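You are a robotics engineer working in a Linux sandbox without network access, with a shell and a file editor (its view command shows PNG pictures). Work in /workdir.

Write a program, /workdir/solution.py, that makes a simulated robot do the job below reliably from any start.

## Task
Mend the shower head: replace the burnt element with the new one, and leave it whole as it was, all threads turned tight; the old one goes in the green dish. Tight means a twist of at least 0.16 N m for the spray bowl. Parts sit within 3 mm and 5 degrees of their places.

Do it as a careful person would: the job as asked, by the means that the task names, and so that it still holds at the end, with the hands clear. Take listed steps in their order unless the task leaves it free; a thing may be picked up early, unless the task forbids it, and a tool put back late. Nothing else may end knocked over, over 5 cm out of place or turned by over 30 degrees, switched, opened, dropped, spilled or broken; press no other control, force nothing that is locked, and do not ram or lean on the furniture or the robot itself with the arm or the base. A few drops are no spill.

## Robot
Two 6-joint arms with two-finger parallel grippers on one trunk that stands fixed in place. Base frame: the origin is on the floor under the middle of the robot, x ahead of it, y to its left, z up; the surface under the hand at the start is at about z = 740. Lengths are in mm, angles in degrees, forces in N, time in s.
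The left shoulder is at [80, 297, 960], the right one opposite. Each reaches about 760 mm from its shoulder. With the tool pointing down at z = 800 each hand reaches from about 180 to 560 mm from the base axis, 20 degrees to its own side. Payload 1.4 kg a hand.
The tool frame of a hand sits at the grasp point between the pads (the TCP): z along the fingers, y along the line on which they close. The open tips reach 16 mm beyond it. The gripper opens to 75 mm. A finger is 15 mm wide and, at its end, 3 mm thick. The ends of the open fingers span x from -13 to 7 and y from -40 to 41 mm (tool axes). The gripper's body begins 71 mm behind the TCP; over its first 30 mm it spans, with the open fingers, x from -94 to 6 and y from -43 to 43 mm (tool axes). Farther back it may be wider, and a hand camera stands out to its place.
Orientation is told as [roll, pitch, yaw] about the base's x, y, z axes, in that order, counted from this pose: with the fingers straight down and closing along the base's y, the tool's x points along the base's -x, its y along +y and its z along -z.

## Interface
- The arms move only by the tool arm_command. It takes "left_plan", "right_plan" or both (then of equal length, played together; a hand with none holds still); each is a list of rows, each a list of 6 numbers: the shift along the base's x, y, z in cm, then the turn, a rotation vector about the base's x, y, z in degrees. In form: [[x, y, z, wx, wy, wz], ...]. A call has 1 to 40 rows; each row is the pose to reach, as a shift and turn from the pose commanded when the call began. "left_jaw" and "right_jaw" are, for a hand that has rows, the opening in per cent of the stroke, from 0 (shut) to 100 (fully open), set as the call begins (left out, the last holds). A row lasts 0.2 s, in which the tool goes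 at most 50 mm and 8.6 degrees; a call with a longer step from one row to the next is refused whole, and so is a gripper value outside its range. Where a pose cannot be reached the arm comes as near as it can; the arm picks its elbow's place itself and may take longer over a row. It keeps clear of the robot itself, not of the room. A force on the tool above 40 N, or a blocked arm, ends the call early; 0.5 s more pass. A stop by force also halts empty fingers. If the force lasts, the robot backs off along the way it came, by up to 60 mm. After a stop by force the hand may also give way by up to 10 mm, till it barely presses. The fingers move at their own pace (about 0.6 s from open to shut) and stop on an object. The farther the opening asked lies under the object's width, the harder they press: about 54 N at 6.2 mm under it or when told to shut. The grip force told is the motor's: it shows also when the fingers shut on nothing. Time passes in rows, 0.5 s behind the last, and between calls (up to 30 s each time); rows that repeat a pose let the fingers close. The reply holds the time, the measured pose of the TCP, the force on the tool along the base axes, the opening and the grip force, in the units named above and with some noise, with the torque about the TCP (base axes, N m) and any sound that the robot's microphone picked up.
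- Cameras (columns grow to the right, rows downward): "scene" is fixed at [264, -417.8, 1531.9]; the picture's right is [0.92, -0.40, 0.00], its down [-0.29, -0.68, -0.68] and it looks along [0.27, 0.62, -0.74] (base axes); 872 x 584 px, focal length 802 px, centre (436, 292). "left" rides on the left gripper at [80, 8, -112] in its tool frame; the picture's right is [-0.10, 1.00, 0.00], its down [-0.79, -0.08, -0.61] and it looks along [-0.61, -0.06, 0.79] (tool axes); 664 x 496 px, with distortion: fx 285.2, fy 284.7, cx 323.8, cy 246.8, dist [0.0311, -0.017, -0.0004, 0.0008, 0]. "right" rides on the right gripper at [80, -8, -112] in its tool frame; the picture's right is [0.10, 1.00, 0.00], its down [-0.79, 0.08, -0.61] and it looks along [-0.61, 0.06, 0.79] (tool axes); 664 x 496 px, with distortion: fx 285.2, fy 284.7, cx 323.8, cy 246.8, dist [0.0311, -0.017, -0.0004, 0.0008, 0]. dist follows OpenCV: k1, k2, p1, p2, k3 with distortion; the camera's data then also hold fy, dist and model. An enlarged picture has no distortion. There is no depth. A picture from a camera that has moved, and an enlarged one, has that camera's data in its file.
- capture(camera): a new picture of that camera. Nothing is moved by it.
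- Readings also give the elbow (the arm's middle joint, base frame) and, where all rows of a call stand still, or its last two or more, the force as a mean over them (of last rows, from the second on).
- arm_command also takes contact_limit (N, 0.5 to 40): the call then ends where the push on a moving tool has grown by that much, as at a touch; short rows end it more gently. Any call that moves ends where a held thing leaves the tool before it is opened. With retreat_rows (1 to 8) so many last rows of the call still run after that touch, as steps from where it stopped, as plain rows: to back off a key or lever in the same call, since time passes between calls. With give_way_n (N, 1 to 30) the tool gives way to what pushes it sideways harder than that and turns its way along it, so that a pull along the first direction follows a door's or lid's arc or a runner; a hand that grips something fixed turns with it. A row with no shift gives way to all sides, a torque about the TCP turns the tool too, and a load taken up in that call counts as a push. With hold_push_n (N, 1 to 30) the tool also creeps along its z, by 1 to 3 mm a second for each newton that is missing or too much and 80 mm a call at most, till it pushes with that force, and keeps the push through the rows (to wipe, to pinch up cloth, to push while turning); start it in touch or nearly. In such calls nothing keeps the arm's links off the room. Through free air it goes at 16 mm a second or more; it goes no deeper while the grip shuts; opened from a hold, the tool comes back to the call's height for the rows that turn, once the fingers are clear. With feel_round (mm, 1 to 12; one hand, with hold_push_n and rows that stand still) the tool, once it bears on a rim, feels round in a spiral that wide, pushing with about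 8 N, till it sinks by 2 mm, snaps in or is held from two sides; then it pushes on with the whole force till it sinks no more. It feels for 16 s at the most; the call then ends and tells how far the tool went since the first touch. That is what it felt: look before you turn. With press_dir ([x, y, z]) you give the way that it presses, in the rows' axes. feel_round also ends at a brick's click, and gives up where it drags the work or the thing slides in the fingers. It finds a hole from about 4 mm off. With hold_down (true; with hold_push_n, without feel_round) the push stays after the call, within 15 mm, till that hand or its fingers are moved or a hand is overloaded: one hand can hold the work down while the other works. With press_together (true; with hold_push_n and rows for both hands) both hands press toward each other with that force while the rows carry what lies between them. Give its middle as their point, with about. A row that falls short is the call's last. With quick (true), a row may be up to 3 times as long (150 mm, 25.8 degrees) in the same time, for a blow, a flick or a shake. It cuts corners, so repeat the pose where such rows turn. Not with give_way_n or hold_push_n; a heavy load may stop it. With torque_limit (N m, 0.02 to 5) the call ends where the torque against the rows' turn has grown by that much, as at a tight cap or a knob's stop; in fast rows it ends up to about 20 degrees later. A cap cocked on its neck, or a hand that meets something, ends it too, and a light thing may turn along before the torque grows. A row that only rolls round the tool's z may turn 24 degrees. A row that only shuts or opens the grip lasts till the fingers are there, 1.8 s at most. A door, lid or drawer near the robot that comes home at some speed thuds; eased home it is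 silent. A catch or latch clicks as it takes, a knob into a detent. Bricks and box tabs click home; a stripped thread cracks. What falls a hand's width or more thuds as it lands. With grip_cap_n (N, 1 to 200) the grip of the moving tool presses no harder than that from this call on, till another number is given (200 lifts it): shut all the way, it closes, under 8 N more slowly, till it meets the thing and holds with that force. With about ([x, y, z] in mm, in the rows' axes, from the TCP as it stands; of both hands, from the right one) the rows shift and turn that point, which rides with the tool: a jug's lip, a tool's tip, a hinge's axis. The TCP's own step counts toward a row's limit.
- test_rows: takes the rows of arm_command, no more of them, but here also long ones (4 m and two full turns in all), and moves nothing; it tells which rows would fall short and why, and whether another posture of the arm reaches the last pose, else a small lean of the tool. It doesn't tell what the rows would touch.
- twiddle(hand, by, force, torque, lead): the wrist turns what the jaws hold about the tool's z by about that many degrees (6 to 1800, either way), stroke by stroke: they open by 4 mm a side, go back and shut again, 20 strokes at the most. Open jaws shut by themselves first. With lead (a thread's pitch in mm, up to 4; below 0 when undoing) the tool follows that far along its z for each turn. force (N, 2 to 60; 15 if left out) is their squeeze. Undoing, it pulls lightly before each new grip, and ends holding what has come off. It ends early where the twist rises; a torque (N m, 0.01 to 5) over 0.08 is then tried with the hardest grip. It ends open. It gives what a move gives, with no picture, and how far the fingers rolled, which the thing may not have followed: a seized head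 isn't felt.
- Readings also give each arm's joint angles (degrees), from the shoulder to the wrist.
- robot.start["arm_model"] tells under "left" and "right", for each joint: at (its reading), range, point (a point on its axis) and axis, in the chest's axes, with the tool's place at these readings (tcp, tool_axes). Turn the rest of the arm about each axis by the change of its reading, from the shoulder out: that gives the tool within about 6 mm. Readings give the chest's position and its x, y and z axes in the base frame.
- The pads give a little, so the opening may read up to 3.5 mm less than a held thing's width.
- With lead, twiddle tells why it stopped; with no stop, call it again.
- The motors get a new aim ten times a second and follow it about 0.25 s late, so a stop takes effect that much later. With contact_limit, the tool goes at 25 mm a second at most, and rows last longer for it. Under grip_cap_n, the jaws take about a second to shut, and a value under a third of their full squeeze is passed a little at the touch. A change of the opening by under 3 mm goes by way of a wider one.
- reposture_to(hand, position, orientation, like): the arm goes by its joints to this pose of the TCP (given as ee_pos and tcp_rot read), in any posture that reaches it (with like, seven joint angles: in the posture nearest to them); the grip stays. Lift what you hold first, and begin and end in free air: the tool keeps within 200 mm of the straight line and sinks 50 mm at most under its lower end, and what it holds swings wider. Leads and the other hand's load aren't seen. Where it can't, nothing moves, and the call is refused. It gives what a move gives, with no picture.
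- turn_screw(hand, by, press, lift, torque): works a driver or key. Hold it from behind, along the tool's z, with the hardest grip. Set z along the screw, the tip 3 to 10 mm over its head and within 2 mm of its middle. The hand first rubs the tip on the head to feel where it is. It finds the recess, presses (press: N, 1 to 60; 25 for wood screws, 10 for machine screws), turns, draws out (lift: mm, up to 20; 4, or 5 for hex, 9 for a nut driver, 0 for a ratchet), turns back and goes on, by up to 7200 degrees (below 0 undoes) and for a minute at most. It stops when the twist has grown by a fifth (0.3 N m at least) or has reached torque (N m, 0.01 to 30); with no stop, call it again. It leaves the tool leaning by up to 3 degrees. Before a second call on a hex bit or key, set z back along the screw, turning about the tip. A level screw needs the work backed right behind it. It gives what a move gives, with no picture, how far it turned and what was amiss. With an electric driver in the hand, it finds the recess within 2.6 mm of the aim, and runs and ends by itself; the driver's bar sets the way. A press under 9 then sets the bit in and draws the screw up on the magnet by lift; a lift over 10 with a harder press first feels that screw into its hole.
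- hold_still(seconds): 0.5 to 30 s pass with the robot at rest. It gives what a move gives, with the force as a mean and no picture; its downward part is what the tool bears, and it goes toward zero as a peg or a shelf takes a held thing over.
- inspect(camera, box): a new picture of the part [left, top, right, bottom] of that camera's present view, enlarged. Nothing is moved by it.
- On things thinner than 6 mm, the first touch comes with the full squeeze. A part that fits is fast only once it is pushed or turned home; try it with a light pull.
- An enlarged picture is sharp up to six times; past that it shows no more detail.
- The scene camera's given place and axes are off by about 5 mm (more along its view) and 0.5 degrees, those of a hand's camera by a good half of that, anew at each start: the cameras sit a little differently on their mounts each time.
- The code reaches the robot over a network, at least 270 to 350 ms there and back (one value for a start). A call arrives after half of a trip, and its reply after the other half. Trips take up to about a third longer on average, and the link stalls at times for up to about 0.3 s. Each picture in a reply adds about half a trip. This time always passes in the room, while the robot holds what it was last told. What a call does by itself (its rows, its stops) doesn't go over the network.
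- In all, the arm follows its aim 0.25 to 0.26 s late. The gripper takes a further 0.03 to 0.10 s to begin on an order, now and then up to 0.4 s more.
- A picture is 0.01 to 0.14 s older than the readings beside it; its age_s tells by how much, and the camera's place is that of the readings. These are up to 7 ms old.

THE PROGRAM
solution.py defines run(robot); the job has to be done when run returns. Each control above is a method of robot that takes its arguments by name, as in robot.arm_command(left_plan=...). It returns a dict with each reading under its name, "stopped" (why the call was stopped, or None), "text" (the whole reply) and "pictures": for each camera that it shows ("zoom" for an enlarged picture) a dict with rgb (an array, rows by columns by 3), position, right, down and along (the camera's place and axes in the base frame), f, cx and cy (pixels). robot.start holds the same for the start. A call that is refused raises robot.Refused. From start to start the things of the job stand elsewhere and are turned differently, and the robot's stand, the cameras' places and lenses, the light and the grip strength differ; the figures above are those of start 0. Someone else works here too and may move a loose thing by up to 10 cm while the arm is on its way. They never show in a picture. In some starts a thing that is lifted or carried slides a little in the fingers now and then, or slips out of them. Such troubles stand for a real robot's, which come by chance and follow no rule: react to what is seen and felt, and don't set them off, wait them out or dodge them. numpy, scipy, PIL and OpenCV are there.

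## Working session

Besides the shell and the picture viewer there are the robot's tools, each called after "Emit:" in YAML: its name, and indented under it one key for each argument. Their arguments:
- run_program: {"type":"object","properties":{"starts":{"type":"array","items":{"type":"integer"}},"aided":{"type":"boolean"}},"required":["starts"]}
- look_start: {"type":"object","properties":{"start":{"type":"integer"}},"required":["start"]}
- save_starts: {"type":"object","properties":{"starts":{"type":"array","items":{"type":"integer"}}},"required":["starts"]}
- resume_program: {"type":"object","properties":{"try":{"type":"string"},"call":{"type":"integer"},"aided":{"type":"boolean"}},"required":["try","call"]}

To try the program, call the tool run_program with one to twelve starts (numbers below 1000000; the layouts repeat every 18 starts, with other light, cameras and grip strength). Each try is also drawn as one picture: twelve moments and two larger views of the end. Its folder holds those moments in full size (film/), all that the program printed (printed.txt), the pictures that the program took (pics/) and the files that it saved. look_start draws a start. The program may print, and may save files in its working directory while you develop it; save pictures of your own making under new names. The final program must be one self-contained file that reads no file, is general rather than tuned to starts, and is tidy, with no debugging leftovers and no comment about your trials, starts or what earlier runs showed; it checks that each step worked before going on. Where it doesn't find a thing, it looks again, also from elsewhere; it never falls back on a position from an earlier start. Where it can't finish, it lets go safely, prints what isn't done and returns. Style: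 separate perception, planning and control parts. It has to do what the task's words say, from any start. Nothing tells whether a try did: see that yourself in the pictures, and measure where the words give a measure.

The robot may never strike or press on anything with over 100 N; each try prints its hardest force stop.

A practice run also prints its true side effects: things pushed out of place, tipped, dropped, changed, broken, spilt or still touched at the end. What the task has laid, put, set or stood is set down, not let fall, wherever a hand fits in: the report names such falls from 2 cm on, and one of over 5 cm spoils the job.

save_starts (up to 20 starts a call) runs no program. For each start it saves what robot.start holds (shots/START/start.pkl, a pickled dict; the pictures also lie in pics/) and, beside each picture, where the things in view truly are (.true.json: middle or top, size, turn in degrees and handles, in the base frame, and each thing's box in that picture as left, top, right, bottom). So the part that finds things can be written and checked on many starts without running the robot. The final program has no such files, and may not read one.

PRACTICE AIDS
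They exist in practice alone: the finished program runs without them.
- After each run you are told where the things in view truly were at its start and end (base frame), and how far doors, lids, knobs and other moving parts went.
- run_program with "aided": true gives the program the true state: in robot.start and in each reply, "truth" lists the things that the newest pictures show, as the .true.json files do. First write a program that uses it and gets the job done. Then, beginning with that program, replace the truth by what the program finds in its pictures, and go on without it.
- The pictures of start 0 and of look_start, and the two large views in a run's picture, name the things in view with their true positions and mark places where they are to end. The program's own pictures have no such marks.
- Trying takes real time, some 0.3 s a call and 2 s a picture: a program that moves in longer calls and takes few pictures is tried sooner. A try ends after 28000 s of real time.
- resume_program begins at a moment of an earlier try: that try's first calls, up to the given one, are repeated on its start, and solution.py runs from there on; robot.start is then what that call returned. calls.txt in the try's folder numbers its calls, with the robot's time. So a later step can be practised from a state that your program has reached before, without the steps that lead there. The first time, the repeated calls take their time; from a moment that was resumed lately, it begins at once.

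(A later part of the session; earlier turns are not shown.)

Emit:
run_program:
  starts: [14]
  aided: true

```text
start 14: the program ran to its end; ended at 292 s after 157 calls; force stops 0; side effects: shower bowl is still touched; picture: runs/014_start14/film.png
truly, at the start (base frame, mm): new element middle [433.0, -92.0, 776.0], turned 23.0 degrees; spray bowl middle [525.0, 40.0, 824.0], turned -90.0 degrees; scrap dish top [525.0, -225.0, 756.0], turned -90.0 degrees; green dish middle [525.0, -225.0, 763.0], turned -90.0 degrees; shower housing middle [556.0, 40.0, 774.0], turned -90.0 degrees; shower work board middle [585.0, 40.0, 761.0], turned -90.0 degrees
truly, at the end (base frame, mm): new element middle [433.0, -92.0, 776.0], turned 23.0 degrees; spray bowl middle [524.0, 40.0, 827.0], turned -144.0 degrees; scrap dish top [525.0, -225.0, 756.0], turned -90.0 degrees; shower housing middle [556.0, 40.0, 774.0], turned -90.0 degrees; shower work board middle [585.0, 40.0, 761.0], turned -90.0 degrees; green dish middle [525.0, -225.0, 763.0], turned -90.0 degrees; shower leaflet middle [878.0, 32.0, 873.0], turned -92.0 degrees
24
      dots p=[524.2  37.7 793.7] tilt=[-0.   0.1] yaw=-152.8 share=0.98 n=80
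[148] t=271.4 arm_ left 2 [-1.2 -2.2  3.5 -0.1 -0.1  0.1] {'left_jaw': 66.66666666666667} -> p=[522.4, 42.2, 868.4] r=[-0.2, -31.1, -90.4] F=[6.7, -2.2, -0.4] Tz=0.0 w=49.9 g=0.2 
[149] inspect {'camera': 'left', 'box': [130, 35, 518, 324]}
      fit BOWL p=[523.7  37.3 794.7] d=[-0.4 -0.5  1. ] tilt=[ 0.   0.6 57.3] yaw=-152.8 share=0.62 n=229
      dots p=[523.8  37.2 794.2] tilt=[-0.  0.] yaw=-152.8 share=0.99 n=85
      TRUE [('spray bowl', [524.0, 40.0, 826.0], 146.0, 0), ('shower housing', [556.0, 40.0, 774.0], -90.0, 0)]
STROKE 6 [523.7  37.2 794.2] -152.84344340392138
[150] t=274.8 arm_ left 2 [0. 0. 0. 0. 0. 0.] {'grip_cap_n': 40.0, 'left_jaw': 0.0} -> p=[522.4, 42.0, 868.8] r=[-0.3, -31.1, -90.1] F=[-4.7, 2.2, 0.3] Tz=-0.01 w=33.0 g=34.3 
[151] t=280.8 arm_ left 26 [ -7.2  -9.9  -5.5  -1.9   2.5 120.8]  -> p=[517.9, 31.0, 868.7] r=[-2.8, -31.2, 31.3] F=[-2.8, 4.8, 0.7] Tz=-0.05 w=33.0 g=34.1 
[152] inspect {'camera': 'left', 'box': [125, 32, 521, 328]}
      fit BOWL p=[524.   32.9 795.2] d=[ 0.3 -1.3  0.7] tilt=[-2.7 -0.  57.2] yaw=-32.7 share=0.71 n=241
      dots p=[524.   32.9 794.7] tilt=[-2.   0.4] yaw=-32.6 share=1.00 n=87
      TRUE [('spray bowl', [524.0, 40.0, 827.0], -94.0, 1), ('shower housing', [556.0, 40.0, 775.0], -89.0, 1)]
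[153] t=283.2 arm_ left 2 [0. 0. 0. 0. 0. 0.] {'left_jaw': 69.33333333333333} -> p=[516.9, 30.6, 868.0] r=[-2.8, -31.0, 32.0] F=[-4.4, 4.1, -0.3] Tz=-0.04 w=51.8 g=0.1 
[154] t=289.3 arm_ left 26 [  -0.1    8.7   -7.3    1.7   -1.  -120.4]  -> p=[522.1, 33.0, 864.8] r=[1.0, -32.1, -89.7] F=[-4.3, 0.3, 2.3] Tz=0.02 w=51.8 g=0.1 
[155] inspect {'camera': 'left', 'box': [109, 17, 534, 334]}
      fit BOWL p=[523.8  40.5 793.1] d=[ 0.1  3.3 -1.1] tilt=[ 0.4  0.4 57.3] yaw=-152.8 share=0.68 n=248
      dots p=[523.9  40.5 792.7] tilt=[ 0.2 -0.1] yaw=-142.0 share=0.98 n=89
[156] t=291.7 hold left   {'seconds': 0.5} -> p=[521.9, 33.1, 864.8] r=[1.0, -32.1, -89.9] F=[-4.1, 1.8, 2.5] Tz=0.06 w=51.8 g=0.0 
=== checkpoint 840 at call 156
[157] inspect {'camera': 'right', 'box': [238, 72, 401, 194]}
      fit BOWL p=[529.3  33.  781.6] d=[ 0.4 -2.2 -4. ] tilt=[-0.7 -0.3 57.3] yaw=-0.0 share=0.55 n=253
      dots p=[529.3  33.1 781.2] tilt=[-0.2  0. ] yaw=-22.9 share=0.82 n=86
      fit HOUSING_SIDE p=[530.7  34.1 741.5] d=[1.2 1.  3.3] tilt=[ 0.3  0.3 57.3] yaw=-22.9 share=0.61 n=114
[array([531.9,  35.3, 743. ]), array([530.3,  34.2, 782.7])]
```

```bash
cd /workdir && ls && wc -l src/* dev/* && cat build.py && cat src/a_geometry.py src/b_models.py src/b_parts.py
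```

```text
build.py
dev
kin.py
mont.py
pics
runs
shots
solution.py
src
start0
   93 src/a_geometry.py
   79 src/b_models.py
   54 src/b_parts.py
  202 src/c_view.py
  126 src/d_find.py
  130 src/e_plan.py
  152 src/f_control.py
  235 src/g_job.py
   14 dev/e1.py
   20 dev/e2.py
   18 dev/e3.py
   18 dev/e4.py
   24 dev/e5.py
   12 dev/e6.py
   24 dev/e7.py
   22 dev/e8.py
   30 dev/e9.py
   36 dev/fitdims.py
   15 dev/ik.py
   87 dev/lib0.py
    5 dev/models0.py
   30 dev/pv.py
   78 dev/trace.py
   21 dev/vu.py
   24 dev/x1.py
 1549 total
"""build.py [driver.py [state file]] : concatenates the sources into solution.py"""
import sys,glob
s=''.join(open(f).read() for f in sorted(glob.glob('/workdir/src/*.py')))
if len(sys.argv)>1:
    s+=open('/workdir/dev/trace.py').read()
    if len(sys.argv)>2: s+='STATE='+open(sys.argv[2]).read()+'\n'
    s+=open(sys.argv[1]).read()
open('/workdir/solution.py','w').write(s); compile(s,'solution.py','exec')
"""Mends the shower head: opens it, swaps the burnt element for the new one and closes it again.

The left hand does the work, guided by its own camera; the right hand holds the housing down.
Parts: geometry, models, perception, planning, control, the job. Units are mm, degrees and N.
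"""
import itertools

import cv2
import numpy as np
from scipy.spatial import cKDTree
from scipy.spatial.transform import Rotation

# ======================================================================================
# Geometry
# ======================================================================================

X, Y, Z = np.eye(3)
FINGERS_DOWN = np.diag([-1.0, 1.0, -1.0])


def unit(v):
    v = np.asarray(v, float)
    return v / np.maximum(np.linalg.norm(v, axis=-1, keepdims=True), 1e-12)


def turn(vector):
    """Rotation matrix of a rotation vector given in degrees."""
    return Rotation.from_rotvec(np.radians(vector)).as_matrix()


def turn_vector(matrix):
    return np.degrees(Rotation.from_matrix(matrix).as_rotvec())


def swing(a, b):
    """The smallest rotation that takes direction a to direction b."""
    return Rotation.align_vectors([unit(b)], [unit(a)])[0].as_matrix()


def angle_between(a, b):
    return float(np.degrees(np.arccos(np.clip(unit(a) @ unit(b), -1, 1))))


def heading(v):
    return float(np.degrees(np.arctan2(v[1], v[0])))


def wrap(angle, period=360.0):
    return (angle + period / 2) % period - period / 2


def flat(v):
    return np.asarray(v, float) * [1, 1, 0]


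def attitude(yaw, lean=0.0, roll=0.0):
    """Tool axes: fingers lean from straight down towards the heading `yaw`, then roll."""
    return turn(Z * yaw) @ turn(-Y * lean) @ FINGERS_DOWN @ turn(Z * roll)


class Pose:
    """A rigid placement: axes R (columns) and origin p."""

    def __init__(self, p=(0, 0, 0), R=None):
        self.p = np.array(p, float)
        self.R = np.eye(3) if R is None else np.array(R, float)

    def __matmul__(self, other):
        return Pose(self.at(other.p), self.R @ other.R)

    def inverse(self):
        return Pose(-self.p @ self.R, self.R.T)

    def at(self, points):
        return np.asarray(points, float) @ self.R.T + self.p

    def local(self, points):
        return (np.asarray(points, float) - self.p) @ self.R

    def shifted(self, d):
        return Pose(self.p + d, self.R)

    def turned(self, rotation, about=None):
        about = self.p if about is None else np.asarray(about, float)
        return Pose(about + rotation @ (self.p - about), rotation @ self.R)

    @property
    def axis(self):
        return self.R[:, 2]

    @property
    def yaw(self):
        return heading(self.R[:, 0])


# ======================================================================================
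# Models: the shapes of the parts and of the hand
# ======================================================================================

ANY, INWARD, OUTWARD, ABOVE, BELOW = (0, 0), (-1, 0), (1, 0), (0, 1), (0, -1)


def ring(r, h, lighter=ANY, y=0.0):
    """A circular edge; `lighter` is the side on which it looks lighter."""
    return r, h, lighter, y


def wall(r0, h0, r1, h1, lighter=ANY, y=0.0):
    """A round wall, of which the two sides of the outline show."""
    return r0, h0, r1, h1, lighter, y


class Shape:
    """A round part, in its own frame: origin at the middle of its foot, z along its axis.

    profile: its cut as (radius, height) corners, which hides what lies behind it.
    lines: straight edges, as (one end, other end, direction of the lighter side).
    """

    def __init__(self, profile=(), rings=(), walls=(), lines=()):
        self.profile = np.array(profile, float).reshape(-1, 2)
        self.rings, self.walls = list(rings), list(walls)
        self.lines = np.array(lines, float).reshape(-1, 3, 3)
        self.radius, self.height = self.profile.max(0) if len(self.profile) else (0.0, 0.0)

    def extended(self, rings=(), walls=(), lines=()):
        return Shape(self.profile, self.rings + list(rings), self.walls + list(walls), [*self.lines, *lines])

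    def edges(self, eye, step):
        """Point, tangent and lighter side along all edges, as seen from `eye` (part's frame)."""
        found = []
        for r, h, (out, up), y in self.rings:
            a = np.linspace(0, 2 * np.pi, max(20, int(2 * np.pi * r / step)), endpoint=False)
            radial = np.stack([np.cos(a), np.sin(a), 0 * a], 1)
            found.append((r * radial + [0, y, h], np.cross(Z, radial), out * radial + up * Z))
        lines = list(self.lines)
        for r0, h0, r1, h1, (out, _), y in self.walls:
            away = np.hypot(eye[0], eye[1] - y)
            cosine = (r0 + (r1 - r0) * (eye[2] - h0) / (h1 - h0)) / max(away, 1e-6)
            if abs(cosine) < 0.98:
                for side in (-1, 1):
                    a = np.arctan2(eye[1] - y, eye[0]) + side * np.arccos(cosine)
                    radial = np.array([np.cos(a), np.sin(a), 0])
                    lines.append((r0 * radial + [0, y, h0], r1 * radial + [0, y, h1], out * radial))
        for a, b, lighter in lines:
            n = max(3, int(np.linalg.norm(b - a) / step))
            points = a + np.outer((np.arange(n) + 0.5) / n, b - a)
            found.append((points, np.tile(unit(b - a), (n, 1)), np.tile(lighter, (n, 1))))
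        return [np.concatenate(column) for column in zip(*found)]

    def hides(self, eye, points, grow=0.0):
        """Which points this part hides from `eye` (both in the part's frame)."""
        ray = points - eye
        end = 1 - 2.0 / np.linalg.norm(ray, axis=1)
        hidden = np.zeros(len(points), bool)
        profile = self.profile + [grow - 0.15, 0]
        with np.errstate(divide="ignore", invalid="ignore"):
            for (r0, h0), (r1, h1) in zip(profile[:-1], profile[1:]):
                if h0 == h1:
                    t = (h0 - eye[2]) / ray[:, 2]
                    r = np.linalg.norm(eye[:2] + t[:, None] * ray[:, :2], axis=1)
                    hidden |= (t > 0) & (t < end) & (r >= min(r0, r1) - grow) & (r <= max(r0, r1))
                    continue
                slope = (r1 - r0) / (h1 - h0)
                r_eye, r_ray = r0 + slope * (eye[2] - h0), slope * ray[:, 2]
                a = ray[:, 0] ** 2 + ray[:, 1] ** 2 - r_ray ** 2
                b = ray[:, :2] @ eye[:2] - r_eye * r_ray
                root = np.sqrt(b * b - a * (eye[:2] @ eye[:2] - r_eye ** 2))
                for t in ((-b - root) / a, (-b + root) / a):
                    h = eye[2] + t * ray[:, 2]
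                    hidden |= (t > 0) & (t < end) & (h >= min(h0, h1) - grow) & (h <= max(h0, h1) + grow)
        return hidden


BOARD_TOP = 752.0
WORK_AREA = np.array([[230.0, -480.0], [730.0, 680.0]])
BOARD_SPAN = np.array([[-110.0, -360.0], [230.0, 360.0]])   # from the housing; x along its handle

RIM, FLOOR, SOCKET_TOP = 45.0, 30.0, 39.0                   # heights in the housing
PIN_OFFSET, PIN_LENGTH = 9.0, 8.0
THREAD_PITCH, THREAD_LENGTH = 3.0, 7.5
FACE, BOWL_SEAT = 56.0, 36.0                                # the bowl's face; its foot when tight

HOUSING = Shape(
    [(0, 0), (52, 0), (52, RIM), (46.8, RIM), (46.8, FLOOR), (23.4, FLOOR), (23.4, SOCKET_TOP), (0, SOCKET_TOP)],
    rings=[ring(52, RIM, INWARD), ring(46.8, RIM, OUTWARD), ring(52, 30.2, ABOVE), ring(53.1, 26.8, (1, -1)),
           ring(23.4, SOCKET_TOP), ring(23.4, FLOOR, OUTWARD)],
    walls=[wall(52, 30.2, 52, RIM, INWARD), wall(23.4, FLOOR, 23.4, SOCKET_TOP, OUTWARD)])
HOUSING_SIDE = HOUSING.extended(rings=[ring(52, 0, ABOVE)], walls=[wall(52, 2, 52, 26, INWARD)])
SOCKET = HOUSING.extended(rings=[ring(2.5, SOCKET_TOP, OUTWARD, y) for y in (-PIN_OFFSET, PIN_OFFSET)])

CHAMBER = Shape([(0, 0), (27, 0), (27, 56), (0, 56)],
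                rings=[ring(27, 0), ring(27, 56), ring(7, 56, OUTWARD)], walls=[wall(27, 0, 27, 56)])

ELEMENT = Shape([(0, 8), (16, 8), (16, 13), (14, 13), (14, 38), (16, 38), (16, 49), (0, 49)],
                rings=[ring(16, 8), ring(16, 13), ring(16, 38), ring(15.9, 49)],
                walls=[wall(16, 8, 16, 13), wall(14, 15, 14, 37), wall(16, 38, 16, 48.5)])

BOWL = Shape([(0, 0), (56, 0), (56, 14), (47, 52), (46.5, FACE), (16.5, FACE), (16.5, 72), (0, 72)],
             rings=[ring(56, 0), ring(46.5, FACE), ring(43.5, FACE, OUTWARD), ring(16.5, FACE, OUTWARD),
                    ring(16.5, 72)],
             walls=[wall(56, 0, 56, 14, INWARD), wall(56, 14, 47, 52, INWARD), wall(16.5, FACE, 16.5, 72, OUTWARD)])
NOZZLES = np.array([turn(Z * 360 * k / n) @ [r, 0, FACE]
                    for r, n in ((23, 24), (29, 30), (35, 36), (40, 42)) for k in range(n)])
NOZZLE_PERIOD = 60.0


def finger_outline(width):
    """The edges of both fingers against what lies behind them, in the tool frame."""
    lines = []
    for side in (-1, 1):
        def at(x, thickness, z):
            return x, side * (width / 2 + thickness), z
        lines += [(at(6, 0.4, 14.9), at(6, 1.8, 14.9), Z),
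                  (at(6, 3.4, 13), at(6, 6.8, -6), side * Y),
                  (at(6, 8.8, -14), at(6, 18.85, -38), side * Y),
                  (at(-11.8, 0.2, 8), at(-38.3, 1.8, -22), -side * Y)]
    return Shape(lines=lines)


def hand_hulls(width):
    """Convex hulls (tool frame) of what the hand's own camera sees of the hand."""
    tip = [(7, -1, 16), (7, 3.5, 16), (-7, -1, 17), (7, 8.5, -10), (-29, -1, -10), (7, -1, -10)]
    root = [(7, 8.5, -10), (-29, -1, -10), (7, -1, -10), (7, 27, -50), (7, 27, -70), (7, -1, -70), (-80, -1, -52)]
    hulls = [(np.array(part) + [0, width / 2, 0]) * [1, side, 1] for part in (tip, root) for side in (-1, 1)]
    return hulls + [np.array(list(itertools.product((-94, 7), (-60, 60), (-60, -100))), float)]
```

```bash
cd /workdir && cat src/c_view.py src/d_find.py
```

```text
# ======================================================================================
# Perception
# ======================================================================================

def camera_of(picture):
    u, _, vt = np.linalg.svd(np.stack([picture["right"], picture["down"], picture["along"]], 1))
    return Pose(picture["position"], u @ vt)


class View:
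    """One picture without distortion, with its camera. `hulls` are bodies that block the sight."""

    def __init__(self, picture, hulls=(), camera=None):
        rgb = np.ascontiguousarray(picture["rgb"])
        self.f = float(picture["f"])
        self.centre = np.array([picture["cx"], picture["cy"]], float) - 0.5
        if picture.get("dist") is not None:
            lens = np.array([[self.f, 0, self.centre[0]], [0, picture["fy"], self.centre[1]], [0, 0, 1]])
            plain = lens.copy()
            plain[1, 1] = self.f
            rgb = cv2.undistort(rgb, lens, np.asarray(picture["dist"], float), None, plain)
        self.camera = camera or camera_of(picture)
        self.rgb = rgb
        self.size = np.array(rgb.shape[1::-1])
        self.tone = np.log(cv2.GaussianBlur(rgb.astype(np.float32), (0, 0), 0.9) + 25)
        self.blocked = np.zeros(rgb.shape[:2], np.uint8)
        for hull in hulls:
            outline = cv2.convexHull(np.clip(self.project(hull), -2e4, 2e4).astype(np.int32))
            cv2.fillConvexPoly(self.blocked, outline, 1)

    def project(self, points):
        q = self.camera.local(points)
        return self.centre + self.f * q[..., :2] / np.maximum(q[..., 2:], 1.0)

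    def rays(self, pixels):
        q = (np.asarray(pixels, float) - self.centre) / self.f
        return unit(np.concatenate([q, np.ones_like(q[..., :1])], -1) @ self.camera.R.T)

    def on_plane(self, pixels, point, normal=Z):
        """Where the rays of these pixels meet a plane."""
        rays = self.rays(pixels)
        return self.camera.p + rays * (((point - self.camera.p) @ normal) / (rays @ normal))[..., None]

    def scale(self, point):
        """Pixels per mm at a point."""
        return self.f / max(self.camera.local(point)[2], 1.0)

    def shows(self, pixels, border=2):
        inside = np.all((pixels >= border) & (pixels < self.size - 1 - border), axis=-1)
        at = np.clip(np.round(pixels), 0, self.size - 1).astype(int)
        return inside & (self.blocked[at[..., 1], at[..., 0]] == 0)

    @staticmethod
    def sample(image, pixels):
        grid = np.asarray(pixels, np.float32).reshape(len(pixels), -1, 2)
        values = cv2.remap(image, grid, None, cv2.INTER_LINEAR, borderMode=cv2.BORDER_REPLICATE)
        return values.reshape(np.shape(pixels)[:-1] + image.shape[2:])


class Fit:
    """A pose found in a picture, and the share of the model's edges that were met there."""

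    def __init__(self, pose, share=0.0, count=0):
        self.pose, self.share, self.count = pose, share, count


def visible_edges(view, shape, pose, others=(), clip=True):
    """The part's edge points that should show (in its frame) with their pixels and normals.

    Where the lighter side is known (`signed`), the normal points to it.
    """
    eye = pose.local(view.camera.p)
    points, tangents, lighter = shape.edges(eye, max(6.0 / view.scale(pose.p), 0.5))
    world = pose.at(points)
    keep = ~shape.hides(eye, points)
    for other, place in others:
        keep &= ~other.hides(place.local(view.camera.p), place.local(world), grow=1.0)
    pixels = view.project(world)
    normals = unit(view.project(pose.at(points + 0.1 * tangents)) - pixels)[:, ::-1] * [1, -1]
    side = np.sum((view.project(pose.at(points + 0.1 * lighter)) - pixels) * normals, 1)
    normals[side < 0] *= -1
    if clip:
        keep &= view.shows(pixels)
    return points[keep], pixels[keep], normals[keep], np.any(lighter != 0, 1)[keep]


def nearest_edges(view, pixels, normals, signed, reach):
    """For each point: the offset (px) along its normal to the likeliest edge, and its contrast."""
    steps = np.arange(-int(reach) - 3, int(reach) + 4)
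    across = normals[:, ::-1] * [1, -1]
    grid = (pixels[:, None, None] + steps[None, :, None, None] * normals[:, None, None]
            + np.array([-2, 0, 2])[None, None, :, None] * across[:, None, None])
    line = view.sample(view.tone, grid).mean(2)
    change = line[:, 2:] - line[:, :-2]
    rise = np.linalg.norm(change, axis=2)
    before, here, after = rise[:, :-2], rise[:, 1:-1], rise[:, 2:]
    offsets = steps[2:-2]
    merit = np.sqrt(np.minimum(here, 0.5)) * np.exp(-(offsets / (reach + 1.0)) ** 2)
    merit *= (here >= before) & (here > after) & (~signed[:, None] | (change[:, 1:-1].sum(2) > 0))
    rows, best = np.arange(len(pixels)), merit.argmax(1)
    a, b, c = before[rows, best], here[rows, best], after[rows, best]
    between = np.clip(0.5 * (a - c) / np.minimum(a - 2 * b + c, -1e-6), -0.5, 0.5)
    return offsets[best] + between, b * (merit[rows, best] > 0)


def solve_pose(view, pose, points, targets, normals, trust, spread, prior, sway):
    """Moves the pose so that its points meet their target pixels, along the given normals.

    sway: how far the position (mm), the tilt and the spin (degrees) may lie from `prior`.
    Returns the pose and what each point misses by (px).
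    """
    stiffness = 1.0 / np.array([sway[0]] * 3 + [sway[1], sway[1], sway[2]]) ** 2
    middle = Z * points[:, 2].mean()
    for _ in range(3):
        world = pose.at(points)
        miss = np.sum((targets - view.project(world)) * normals, 1)
        q = view.camera.local(world)
        pull = np.column_stack([normals, -np.sum(normals * q[:, :2], 1) / q[:, 2]]) * (view.f / q[:, 2:])
        pull = pull @ view.camera.R.T @ pose.R
        slope = np.hstack([pull, np.radians(np.cross(points - middle, pull))])
        weight = trust / (1 + (miss / spread) ** 2) ** 2 / 4.0
        drift = np.r_[pose.local(prior.at(middle)) - middle, turn_vector(pose.R.T @ prior.R)]
        step = np.linalg.solve(slope.T @ (slope * weight[:, None]) + np.diag(stiffness),
                               slope.T @ (weight * miss) + stiffness * drift)
        pose = pose.turned(turn(pose.R @ step[3:]), pose.at(middle)).shifted(pose.R @ step[:3])
    return pose, np.sum((targets - view.project(pose.at(points))) * normals, 1)


def refine(view, shape, pose, others=(), reach=3.0, prior=None, sway=(20.0, 5.0, 0.01)):
    """Moves the pose, which may be `reach` mm off, till the model's edges lie on the picture's."""
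    prior = prior or pose
    scale = view.scale(pose.at(Z * shape.height / 2))
    fit = Fit(pose)
    for span in np.geomspace(max(reach * scale, 3.0), 2.5, 6):
        points, pixels, normals, signed = visible_edges(view, shape, pose, others)
        if len(points) < 12:
            return Fit(pose)
        offsets, contrast = nearest_edges(view, pixels, normals, signed, span)
        trust = np.clip((contrast - 0.025) / 0.1, 0, 1)
        pose, miss = solve_pose(view, pose, points, pixels + offsets[:, None] * normals, normals,
                                trust, 0.3 * span, prior, sway)
        met = trust * (np.abs(miss) < max(1.0, 0.3 * scale))
        fit = Fit(pose, float(met.mean()), float(met.sum()))
    return fit


def edge_maps(view, shrink):
    """How strongly an edge shows at or next to each pixel, for 16 directions of its lighter side."""
    tone = cv2.resize(view.tone, None, fx=1 / shrink, fy=1 / shrink, interpolation=cv2.INTER_AREA)
    gx, gy = (cv2.Sobel(tone, cv2.CV_32F, *order) / 4 for order in ((1, 0), (0, 1)))
    xx, xy, yy = (gx * gx).sum(2), (gx * gy).sum(2), (gy * gy).sum(2)
    strength = np.clip((np.sqrt(xx + yy) - 0.03) / 0.2, 0, 1)
    strength *= 1 - cv2.resize(view.blocked, tone.shape[1::-1], interpolation=cv2.INTER_NEAREST)
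    direction = 0.5 * np.arctan2(2 * xy, xx - yy)
    gx, gy = gx.sum(2), gy.sum(2)
    maps = []
    for a in np.arange(16) * np.pi / 8:
        match = strength * np.cos(direction - a) ** 8 * (gx * np.cos(a) + gy * np.sin(a) > 0)
        match = cv2.GaussianBlur(cv2.dilate(match.astype(np.float32), np.ones((3, 3))), (0, 0), 0.8)
        maps.append(match - 0.5 * cv2.blur(match, (15, 15)))
    return maps + [np.maximum(maps[k], maps[k - 8]) for k in range(16)]


def search(view, shape, guesses, reach, others=(), keep=4):
    """Slides the outline of each guessed pose over the picture; returns the best poses."""
    centre = guesses[0].at(Z * shape.height / 2)
    shrink = max(1.0, view.scale(centre) * max(shape.radius, 20) / 45)
    n = int(np.clip(reach * view.scale(centre) / shrink, 2, 150))
    maps = [np.pad(m, 2 * n) for m in edge_maps(view, shrink)]
    found = []
    for guess in guesses:
        _, pixels, normals, signed = visible_edges(view, shape, guess, others, clip=False)
        cells = np.round((pixels + 0.5) / shrink - 0.5).astype(int) + n
        bins = np.round(np.arctan2(normals[:, 1], normals[:, 0]) * 8 / np.pi).astype(int) % 16 + 16 * ~signed
        score = np.zeros((2 * n + 1, 2 * n + 1), np.float32)
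        for (x, y), k in zip(cells, bins):
            window = maps[k][max(y, 0):y + 2 * n + 1, max(x, 0):x + 2 * n + 1]
            if min(x, y) >= 0 and window.shape == score.shape:
                score += window
        score /= max(len(cells), 1)
        middle = guess.at(Z * shape.height / 2)
        sight = middle - view.camera.p
        for _ in range(2):
            y, x = np.unravel_index(score.argmax(), score.shape)
            ray = view.rays(view.project(middle) + shrink * np.array([x - n, y - n]))
            moved = guess.shifted(ray * view.f / view.scale(middle) / (ray @ view.camera.axis) - sight)
            found.append((float(score[y, x]), moved))
            score[max(y - 4, 0):y + 5, max(x - 4, 0):x + 5] = -1
    found.sort(key=lambda item: -item[0])
    return [pose for _, pose in found[:keep]]


def locate(view, shape, guess, reach, others=(), sway=(20.0, 5.0, 0.01)):
    """Finds a part that lies within `reach` mm of the guess."""
    sight = unit(guess.at(Z * shape.height / 2) - view.camera.p)
    depths = np.linspace(-1, 1, 5) * min(reach, 15.0)
    starts = search(view, shape, [guess.shifted(sight * d) for d in depths], reach, others)
    fits = [refine(view, shape, start, others, 3.0, guess, sway) for start in starts]
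    best = max(fits, key=lambda fit: fit.count)
    return refine(view, shape, best.pose, others, 1.5, guess, sway)


def dark_spots(view, size):
    """Pixel centres of small dark spots, about `size` pixels across."""
    grey = cv2.GaussianBlur(view.rgb.astype(np.float32).mean(2), (0, 0), 0.6)
    kernel = cv2.getStructuringElement(cv2.MORPH_ELLIPSE, (int(size * 1.2) * 2 + 3,) * 2)
    ground = cv2.morphologyEx(grey, cv2.MORPH_CLOSE, kernel)
    depth = (ground - grey) / (ground + 10)
    count, labels, stats, _ = cv2.connectedComponentsWithStats((depth > 0.18).astype(np.uint8))
    rows, columns = np.indices(grey.shape)
    mass, x, y = (np.bincount(labels.ravel(), (depth * term).ravel(), count) for term in (1, columns, rows))
    fits = (stats[:, 4] > 0.12 * size ** 2) & (stats[:, 2:4].max(1) < 2.2 * size + 2)
    spots = np.column_stack([x, y])[fits] / mass[fits, None]
    return spots[view.shows(spots)]


def fit_nozzles(view, pose):
    """Sharpens a bowl's pose, its spin included (up to the pattern's period), on its nozzles."""
    scale = view.scale(pose.at(Z * FACE))
    spots = dark_spots(view, 2.2 * scale)
    if len(spots) < 25:
        return Fit(pose)
    tree = cKDTree(spots)
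    on_face = pose.local(view.on_plane(spots, pose.at(Z * FACE), pose.axis))
    on_face = on_face[np.abs(np.hypot(on_face[:, 0], on_face[:, 1]) - 32) < 14, :2]
    pattern = cKDTree(NOZZLES[:, :2])
    shifts = np.array(list(itertools.product(np.linspace(-2.4, 2.4, 7), repeat=2)))
    trials = []
    for spin in np.arange(-0.5, 0.5, 1 / 40) * NOZZLE_PERIOD:
        gaps = pattern.query((on_face - shifts[:, None]) @ turn(Z * spin)[:2, :2])[0]
        score = np.exp(-gaps ** 2 / 1.5).sum(1)
        trials.append((score.max(), spin, shifts[score.argmax()]))
    best = Fit(pose)
    for _, spin, shift in sorted(trials, key=lambda trial: -trial[0])[:4]:
        trial = pose @ Pose([*shift, 0], turn(Z * spin))
        open_ = view.shows(view.project(trial.at(NOZZLES))) & ~BOWL.hides(trial.local(view.camera.p), NOZZLES, 0.5)
        points = NOZZLES[open_]
        if len(points) < 25:
            continue
        for spread in (1.0, 0.7, 0.4, 0.25):
            nearest = spots[tree.query(view.project(trial.at(points)))[1]]
            trial, miss = solve_pose(view, trial, np.repeat(points, 2, 0), np.repeat(nearest, 2, 0),
                                     np.tile(np.eye(2), (len(points), 1)), 1.0, spread * scale, trial, (20, 10, 10))
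        met = np.linalg.norm(miss.reshape(-1, 2), axis=1) < max(0.25 * scale, 0.6)
        if met.sum() > best.count:
            best = Fit(trial, float(met.mean()), float(met.sum()))
    return best


def is_blue(tone):
    return (tone[..., 2] - tone[..., 0] > 0.38) & (tone[..., 2] - tone[..., 1] > 0.12)


def is_red(tone):
    warm, yellow = tone[..., 0] - tone[..., 1], tone[..., 1] - tone[..., 2]
    return (warm > 0.42) & (warm - yellow > 0.32)


def is_green(tone):
    return (tone[..., 1] - tone[..., 0] > 0.08) & (2 * tone[..., 1] - tone[..., 0] - tone[..., 2] > 0.33)


def is_wood(tone):
    return (tone[..., 0] - tone[..., 2] > 0.45) & (tone[..., 1] - tone[..., 2] > 0.25) & (tone[..., 0] > 4.7)


def patches(view, colour, height, least):
    """Middles of the patches of a colour (over `least` mm square), laid at a height; largest first."""
    mask = (colour(view.tone) & (view.blocked == 0)).astype(np.uint8)
    _, _, stats, middles = cv2.connectedComponentsWithStats(cv2.morphologyEx(mask, cv2.MORPH_OPEN, np.ones((2, 2))))
    found = []
    for pixels, middle in zip(stats[1:, 4], middles[1:]):
        if view.rays(middle)[2] < -0.05:
            point = view.on_plane(middle, Z * height)
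            area = pixels / view.scale(point) ** 2
            if area > least and np.all((point[:2] > WORK_AREA[0]) & (point[:2] < WORK_AREA[1])):
                found.append((area, point))
    return [point for _, point in sorted(found, key=lambda item: -item[0])]


def at_height(view, pose, shape, height):
    """Slides a pose along the line of sight till its middle lies at a height."""
    middle = pose.at(Z * shape.height / 2)
    return pose.shifted(view.on_plane(view.project(middle), Z * height) - middle)


def find_handle(view, bowl):
    """The heading of the white handle under the screwed-on bowl, or None."""
    headings = np.arange(0, 360, 2.0)
    plumb = Pose(bowl.p, swing(Z, bowl.axis))
    white = np.median(view.sample(view.tone, view.project(plumb.at(0.95 * NOZZLES + Z * 2.8))), 0)

    def whiteness(across):
        strip = np.array([[r, y, 22 - BOWL_SEAT] for r in np.arange(66, 110, 4) for y in across], float)
        points = np.concatenate([strip @ turn(Z * a).T for a in headings])
        pixels, eye = view.project(plumb.at(points)), plumb.local(view.camera.p)
        seen = view.shows(pixels) & ~BOWL.hides(eye, points, 4)
        seen &= ~HOUSING.hides(eye + Z * BOWL_SEAT, points + Z * BOWL_SEAT, 4)
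        tone = view.sample(view.tone, pixels) - white
        return (seen & (tone.min(1) > -0.4) & (np.ptp(tone, axis=1) < 0.25)).reshape(len(headings), -1).mean(1)

    score = whiteness((-5, 0, 5)) - whiteness((-32, 32))
    if score.max() < 0.35:
        return None
    offsets = wrap(headings - headings[score.argmax()])
    near = (np.abs(offsets) < 16) & (score > 0)
    return headings[score.argmax()] + np.average(offsets[near], weights=score[near])


def find_dish(view, near, reach):
    """The dish's pose (origin on its floor) within `reach` of a point, or None."""
    cell = 3.0
    span = np.arange(-reach - 90, reach + 90.1, cell)
    ground = np.stack(np.broadcast_arrays(near[0] + span, near[1] + span[:, None], BOARD_TOP + 16), -1)
    pixels = view.project(ground)
    seen = view.shows(pixels) & (view.camera.local(ground)[..., 2] > 20)
    vote = (seen * np.where(is_green(view.sample(view.tone, pixels)), 1, -1)).astype(np.float32)
    square = np.stack(np.meshgrid(*[np.arange(-30, 31) * cell] * 2), -1)
    best = (0.0, None)
    for yaw in np.arange(0, 90, 7.5):
        inside = np.linalg.norm(np.maximum(np.abs(square @ turn(Z * yaw)[:2, :2]) - 40, 0), axis=-1) < 15
        score = cv2.matchTemplate(vote, inside.astype(np.float32), cv2.TM_CCORR) / inside.sum()
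        row, column = np.unravel_index(score.argmax(), score.shape)
        if score.max() > best[0]:
            best = (score.max(), Pose([*ground[row + 30, column + 30, :2], BOARD_TOP + 4], turn(Z * yaw)))
    return Fit(best[1], best[0])
```

```bash
cd /workdir && cat src/e_plan.py src/f_control.py
```

```text
# ======================================================================================
# Planning
# ======================================================================================

ARM_BASES = {"left": np.array([60.0, 300.0, 960.0]), "right": np.array([60.0, -300.0, 960.0])}
UPPER_ARM, FOREARM = 264.0, 252.2
PAD = np.array([0.0, 0.0, 8.0])        # the point of the tool frame that goes onto a part's axis


def bearing(side, point):
    return heading(np.asarray(point) - ARM_BASES[side])


def joint_margin(side, tool):
    """How far the arm stays from its nearest limit (mm of reach or degrees of a wrist joint)."""
    wrist = tool.at([-43.9, 0, -166.3])
    out = unit(flat(wrist - ARM_BASES[side]))
    across = np.cross(Z, out)
    pointing = unit(tool.axis - (tool.axis @ across) * across)
    span = wrist - 73.7 * pointing - ARM_BASES[side] - 20 * out
    length = min(np.linalg.norm(span), UPPER_ARM + FOREARM - 0.01)
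    bend = np.arccos(np.clip((FOREARM ** 2 + length ** 2 - UPPER_ARM ** 2) / (2 * FOREARM * length), -1, 1))
    pitch = np.degrees(np.arctan2(span[2], span @ out) - bend - np.arctan2(pointing[2], pointing @ out)) - 14.15
    sideways = np.degrees(np.arcsin(tool.axis @ across))
    roll = angle_between(across - (across @ tool.axis) * tool.axis, tool.R[:, 1])
    return min(UPPER_ARM + FOREARM - np.linalg.norm(span), span @ out - 90,
               88 - abs(wrap(pitch)), 88 - abs(sideways), 118 - roll)


def grasp_pose(point, yaw, lean, roll=0.0):
    """The tool pose that has the pads at a point."""
    axes = attitude(yaw, lean, roll)
    return Pose(point - axes @ PAD, axes)


class Body:
    """The hand and its load as upright pegs: a point of the tool frame, a radius and a depth."""

    def __init__(self, width, load=None, grip=None):
        finger = [(0, 2, 11, 7), (-10, 4, -10, 16), (-5, 13, -50, 15), (-45, 13, -50, 18), (-78, 10, -60, 16)]
        balls = [(x, side * (width / 2 + y), z, r) for x, y, z, r in finger for side in (-1, 1)]
        balls += [(87, 0, -121, 24), (40, 0, -121, 12), (-20, 0, -100, 36), (-65, 0, -100, 36), (-44, 0, -166, 45)]
        self.balls = np.array(balls, float)
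        self.load, self.grip = load, grip

    def pegs(self, tool):
        """Rows of x, y, lowest z and radius."""
        radii = self.balls[:, 3]
        pegs = np.column_stack([tool.at(self.balls[:, :3]) - np.outer(radii, Z), radii])
        if self.load:
            pegs = np.vstack([pegs, load_pegs(self.load, tool @ self.grip)])
        return pegs


def load_pegs(shape, pose):
    droop = shape.radius * np.hypot(*pose.axis[:2])
    return np.array([[*(pose.at(Z * h) - Z * droop), shape.radius] for h in (0, shape.height)])


class Obstacles:
    """What stands on the board, as upright posts (x, y, top, radius), and the card behind it."""

    def __init__(self, posts=(), board=None):
        self.posts = np.array(posts, float).reshape(-1, 4)
        self.board = board

    def gaps(self, pegs):
        """Sideways and upward gaps between each peg and each post."""
        apart = np.linalg.norm(pegs[:, None, :2] - self.posts[:, :2], axis=2)
        return apart - pegs[:, None, 3] - self.posts[:, 3], pegs[:, None, 2] - self.posts[:, 2]

    def clearance(self, pegs):
        room = np.maximum(*self.gaps(pegs)).min(initial=100.0)
        if self.board:
            room = min(room, (BOARD_SPAN[1, 0] + 15 - self.board.local(pegs[:, :3])[:, 0] - pegs[:, 3]).min())
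        return room

    def lift(self, pegs, margin):
        """How far the pegs must rise to keep the margin from the board and from all posts."""
        sideways, upward = self.gaps(pegs)
        return margin - min(upward[sideways < margin + 10].min(initial=1e3), pegs[:, 2].min() - BOARD_TOP)


def between(side, start, goal, fractions):
    """Poses on the way from start to goal; the wrist turns the way that its joints allow."""
    yaws = [bearing(side, pose.p) + wrap(heading(pose.R[:, 1]) - 90 - bearing(side, pose.p)) for pose in (start, goal)]
    first, last = (turn(-Z * yaw) @ pose.R for yaw, pose in zip(yaws, (start, goal)))
    rest = turn_vector(last @ first.T)
    return [Pose(start.p + f * (goal.p - start.p),
                 turn(Z * (yaws[0] + f * (yaws[1] - yaws[0]))) @ turn(f * rest) @ first) for f in fractions]


def route(side, start, goal, body, obstacles, margin):
    """The lowest way over the obstacles: straight up, across and straight down, as needed."""
    sweep = np.linalg.norm(flat(goal.p - start.p)) + 2.5 * np.linalg.norm(turn_vector(goal.R @ start.R.T))
    poses = between(side, start, goal, np.linspace(0, 1, int(sweep / 12) + 2))
    needed = np.array([pose.p[2] + obstacles.lift(body.pegs(pose), margin) for pose in poses])
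    steps = np.arange(len(poses))
    needed[0], needed[-1] = max(needed[0], start.p[2]), max(needed[-1], goal.p[2])
    sloped = (needed - 14.0 * np.maximum(np.abs(steps[:, None] - steps) - 1, 0)).max(1)
    heights = np.maximum(sloped, np.minimum(np.maximum.accumulate(needed), np.maximum.accumulate(needed[::-1])[::-1]))
    return [pose.shifted(Z * (z - pose.p[2])) for pose, z in zip(poses, heights)] + [goal]


def paced(start, poses, step, angle):
    """Poses along a way at an even pace: at most `step` mm and `angle` degrees apart."""
    way = [start] + list(poses)
    turns = [turn_vector(b.R @ a.R.T) for a, b in zip(way, way[1:])]
    costs = [max(np.linalg.norm(b.p - a.p) / step, np.linalg.norm(w) / angle, 1e-6)
             for a, b, w in zip(way, way[1:], turns)]
    marks = np.r_[0, np.cumsum(costs)]
    result = []
    for mark in np.linspace(0, marks[-1], int(np.ceil(marks[-1])) + 1)[1:]:
        k = min(np.searchsorted(marks, mark) - 1, len(costs) - 1)
        f = (mark - marks[k]) / costs[k]
        result.append(Pose(way[k].p + f * (way[k + 1].p - way[k].p), turn(f * turns[k]) @ way[k].R))
    return result


def ease(side, poses, body, obstacles):
    """A merit of a set of tool poses: negative if one is out of reach or touches something."""
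    reach = min(joint_margin(side, pose) for pose in poses) - 6
    room = min(obstacles.clearance(body.pegs(pose)) for pose in poses) - 4
    return min(reach, room) if min(reach, room) < 0 else np.sqrt(min(reach, 30)) + np.sqrt(min(room, 25))


def yaws_around(side, point, spread=115):
    return bearing(side, point) + np.arange(-spread, spread + 1, 5.0)


# ======================================================================================
# Control
# ======================================================================================

FULL_OPENING = 75.0
BRISK, STEADY, SLOW = (30.0, 7.0), (16.0, 5.0), (4.0, 2.0)      # mm and degrees a row


class Trouble(Exception):
    """A step that didn't work."""


class Lost(Trouble):
    """A part is no longer where it was expected, in the hand or on the board."""


class Rig:
    """The link to the robot, with its latest readings."""

    def __init__(self, robot):
        self.robot = robot
        self.readings = dict(robot.start)
        self.wide = {name: View(picture) for name, picture in robot.start["pictures"].items()}

    def call(self, control, **arguments):
        try:
            reply = getattr(self.robot, control)(**arguments)
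        except self.robot.Refused as refusal:
            raise Trouble(f"{control} was refused: {refusal}") from refusal
        self.readings.update(reply)
        return reply

    def picture(self, name, point=None, radius=None):
        """A camera's whole picture, or an enlarged one of a ball (in the camera's frame)."""
        if point is None:
            return self.call("capture", camera=name)["pictures"][name]
        wide, depth = self.wide[name], max(point[2], 40.0)
        half = wide.size / 2 * np.clip(2 * wide.f * radius / depth / wide.size[1], 1 / 6, 1)
        middle = np.clip(wide.centre + wide.f * point[:2] / depth, half, wide.size - half)
        box = [int(round(edge)) for edge in (*(middle - half), *(middle + half))]
        return self.call("inspect", camera=name, box=box)["pictures"]["zoom"]


class SceneCamera:
    def __init__(self, rig):
        self.rig = rig

    def look(self, point=None, radius=None):
        local = None if point is None else self.rig.wide["scene"].camera.local(point)
        return View(self.rig.picture("scene", local, radius))


class Hand:
    """One arm with its gripper and camera.

    The joints read a few degrees off, so poses are levelled by `tilt`, which is taken from
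    upright parts that the camera sees, and the camera's place is set right on the fingers.
    """

    def __init__(self, rig, side):
        self.rig, self.side = rig, side
        self.tilt = np.eye(3)
        self.eye = self.mount = self.pose.inverse() @ rig.wide[side].camera
        self.load = self.grip = None
        self.heard = ""

    def reading(self, name):
        return self.rig.readings[f"{self.side}_{name}"]

    @property
    def pose(self):
        axes = Rotation.from_euler("xyz", self.reading("tcp_rot"), degrees=True).as_matrix()
        return Pose(self.reading("ee_pos"), self.tilt @ axes @ FINGERS_DOWN)

    @property
    def width(self):
        return float(self.reading("width"))

    @property
    def body(self):
        return Body(self.width, self.load and self.load.shape, self.grip)

    def look(self, point=None, radius=None, masked=True):
        local = None if point is None else (self.pose @ self.eye).local(point)
        picture = self.rig.picture(self.side, local, radius)
        tool = camera_of(picture) @ self.mount.inverse()
        self.rig.readings[f"{self.side}_ee_pos"] = tool.p
        self.rig.readings[f"{self.side}_tcp_rot"] = Rotation.from_matrix(tool.R @ FINGERS_DOWN).as_euler("xyz", True)
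        hulls = [self.pose.at(hull) for hull in hand_hulls(self.width)] if masked else []
        return View(picture, hulls, self.pose @ self.eye)

    def calibrate(self):
        """Finds where the camera really sits, from the outline of the open fingers."""
        view = self.look(self.pose.at(Z * -12), 50, masked=False)
        fit = locate(view, finger_outline(FULL_OPENING), self.pose, 8, sway=(4, 0.05, 0.05))
        if fit.share > 0.6:
            self.eye = fit.pose.inverse() @ view.camera
        return fit.share > 0.6

    def level(self, upright, *others):
        """Takes a part that stands upright as the plumb line; returns the poses set right."""
        correction = swing(upright.axis, Z)
        self.tilt = correction @ self.tilt
        return [pose.turned(correction, self.pose.p) for pose in (upright, *others)]

    def play(self, poses, origin=None, **options):
        """Plays poses as rows, counted from `origin` (the present pose). Returns why it stopped."""
        origin = origin or self.pose
        self.heard = ""
        for first in range(0, len(poses), 40):
            rows = [[*map(float, (pose.p - origin.p) / 10), *map(float, turn_vector(pose.R @ origin.R.T))]
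                    for pose in poses[first:first + 40]]
            reply = self.rig.call("arm_command", **{f"{self.side}_plan": rows}, **options)
            self.heard += "".join(line for line in reply["text"].splitlines() if line.startswith("heard"))
            if reply["stopped"]:
                return reply["stopped"]
            origin = poses[first:first + 40][-1]
        return None

    def follow(self, poses, pace=STEADY, origin=None, opening=None, **options):
        """Goes through the poses at an even pace and comes to rest."""
        if opening is not None:
            options[f"{self.side}_jaw"] = float(np.clip(100 * opening / FULL_OPENING, 0, 100))
        rows = paced(origin or self.pose, poses, *pace)
        stop = self.play(rows + rows[-1:], origin, **options)
        if self.load and self.width < self.load.width - 8:
            self.load = None
            raise Lost("the part slipped out of the fingers")
        return stop

    def shift(self, offset, pace=SLOW, **options):
        return self.follow([self.pose.shifted(offset)], pace, **options)

    def travel(self, goal, obstacles, margin=25.0, pace=BRISK, opening=None):
        """Goes to a pose over whatever stands in the way."""
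        body = self.body if opening is None else Body(max(opening, self.width))
        stop = self.follow(route(self.side, self.pose, goal, body, obstacles, margin), pace, opening=opening)
        if stop and np.linalg.norm(self.pose.p - goal.p) > 25:
            raise Trouble(f"the {self.side} hand was stopped on its way: {stop}")

    def open(self, opening):
        self.load = None
        self.follow([self.pose], opening=opening)

    def close(self, force):
        self.follow([self.pose], opening=0, grip_cap_n=float(force))

    def press(self, force, seconds=1.0, **options):
        """Creeps straight down till the tool pushes with a force."""
        return self.play([self.pose] * int(seconds * 5), hold_push_n=float(force), press_dir=[0, 0, -1], **options)
```

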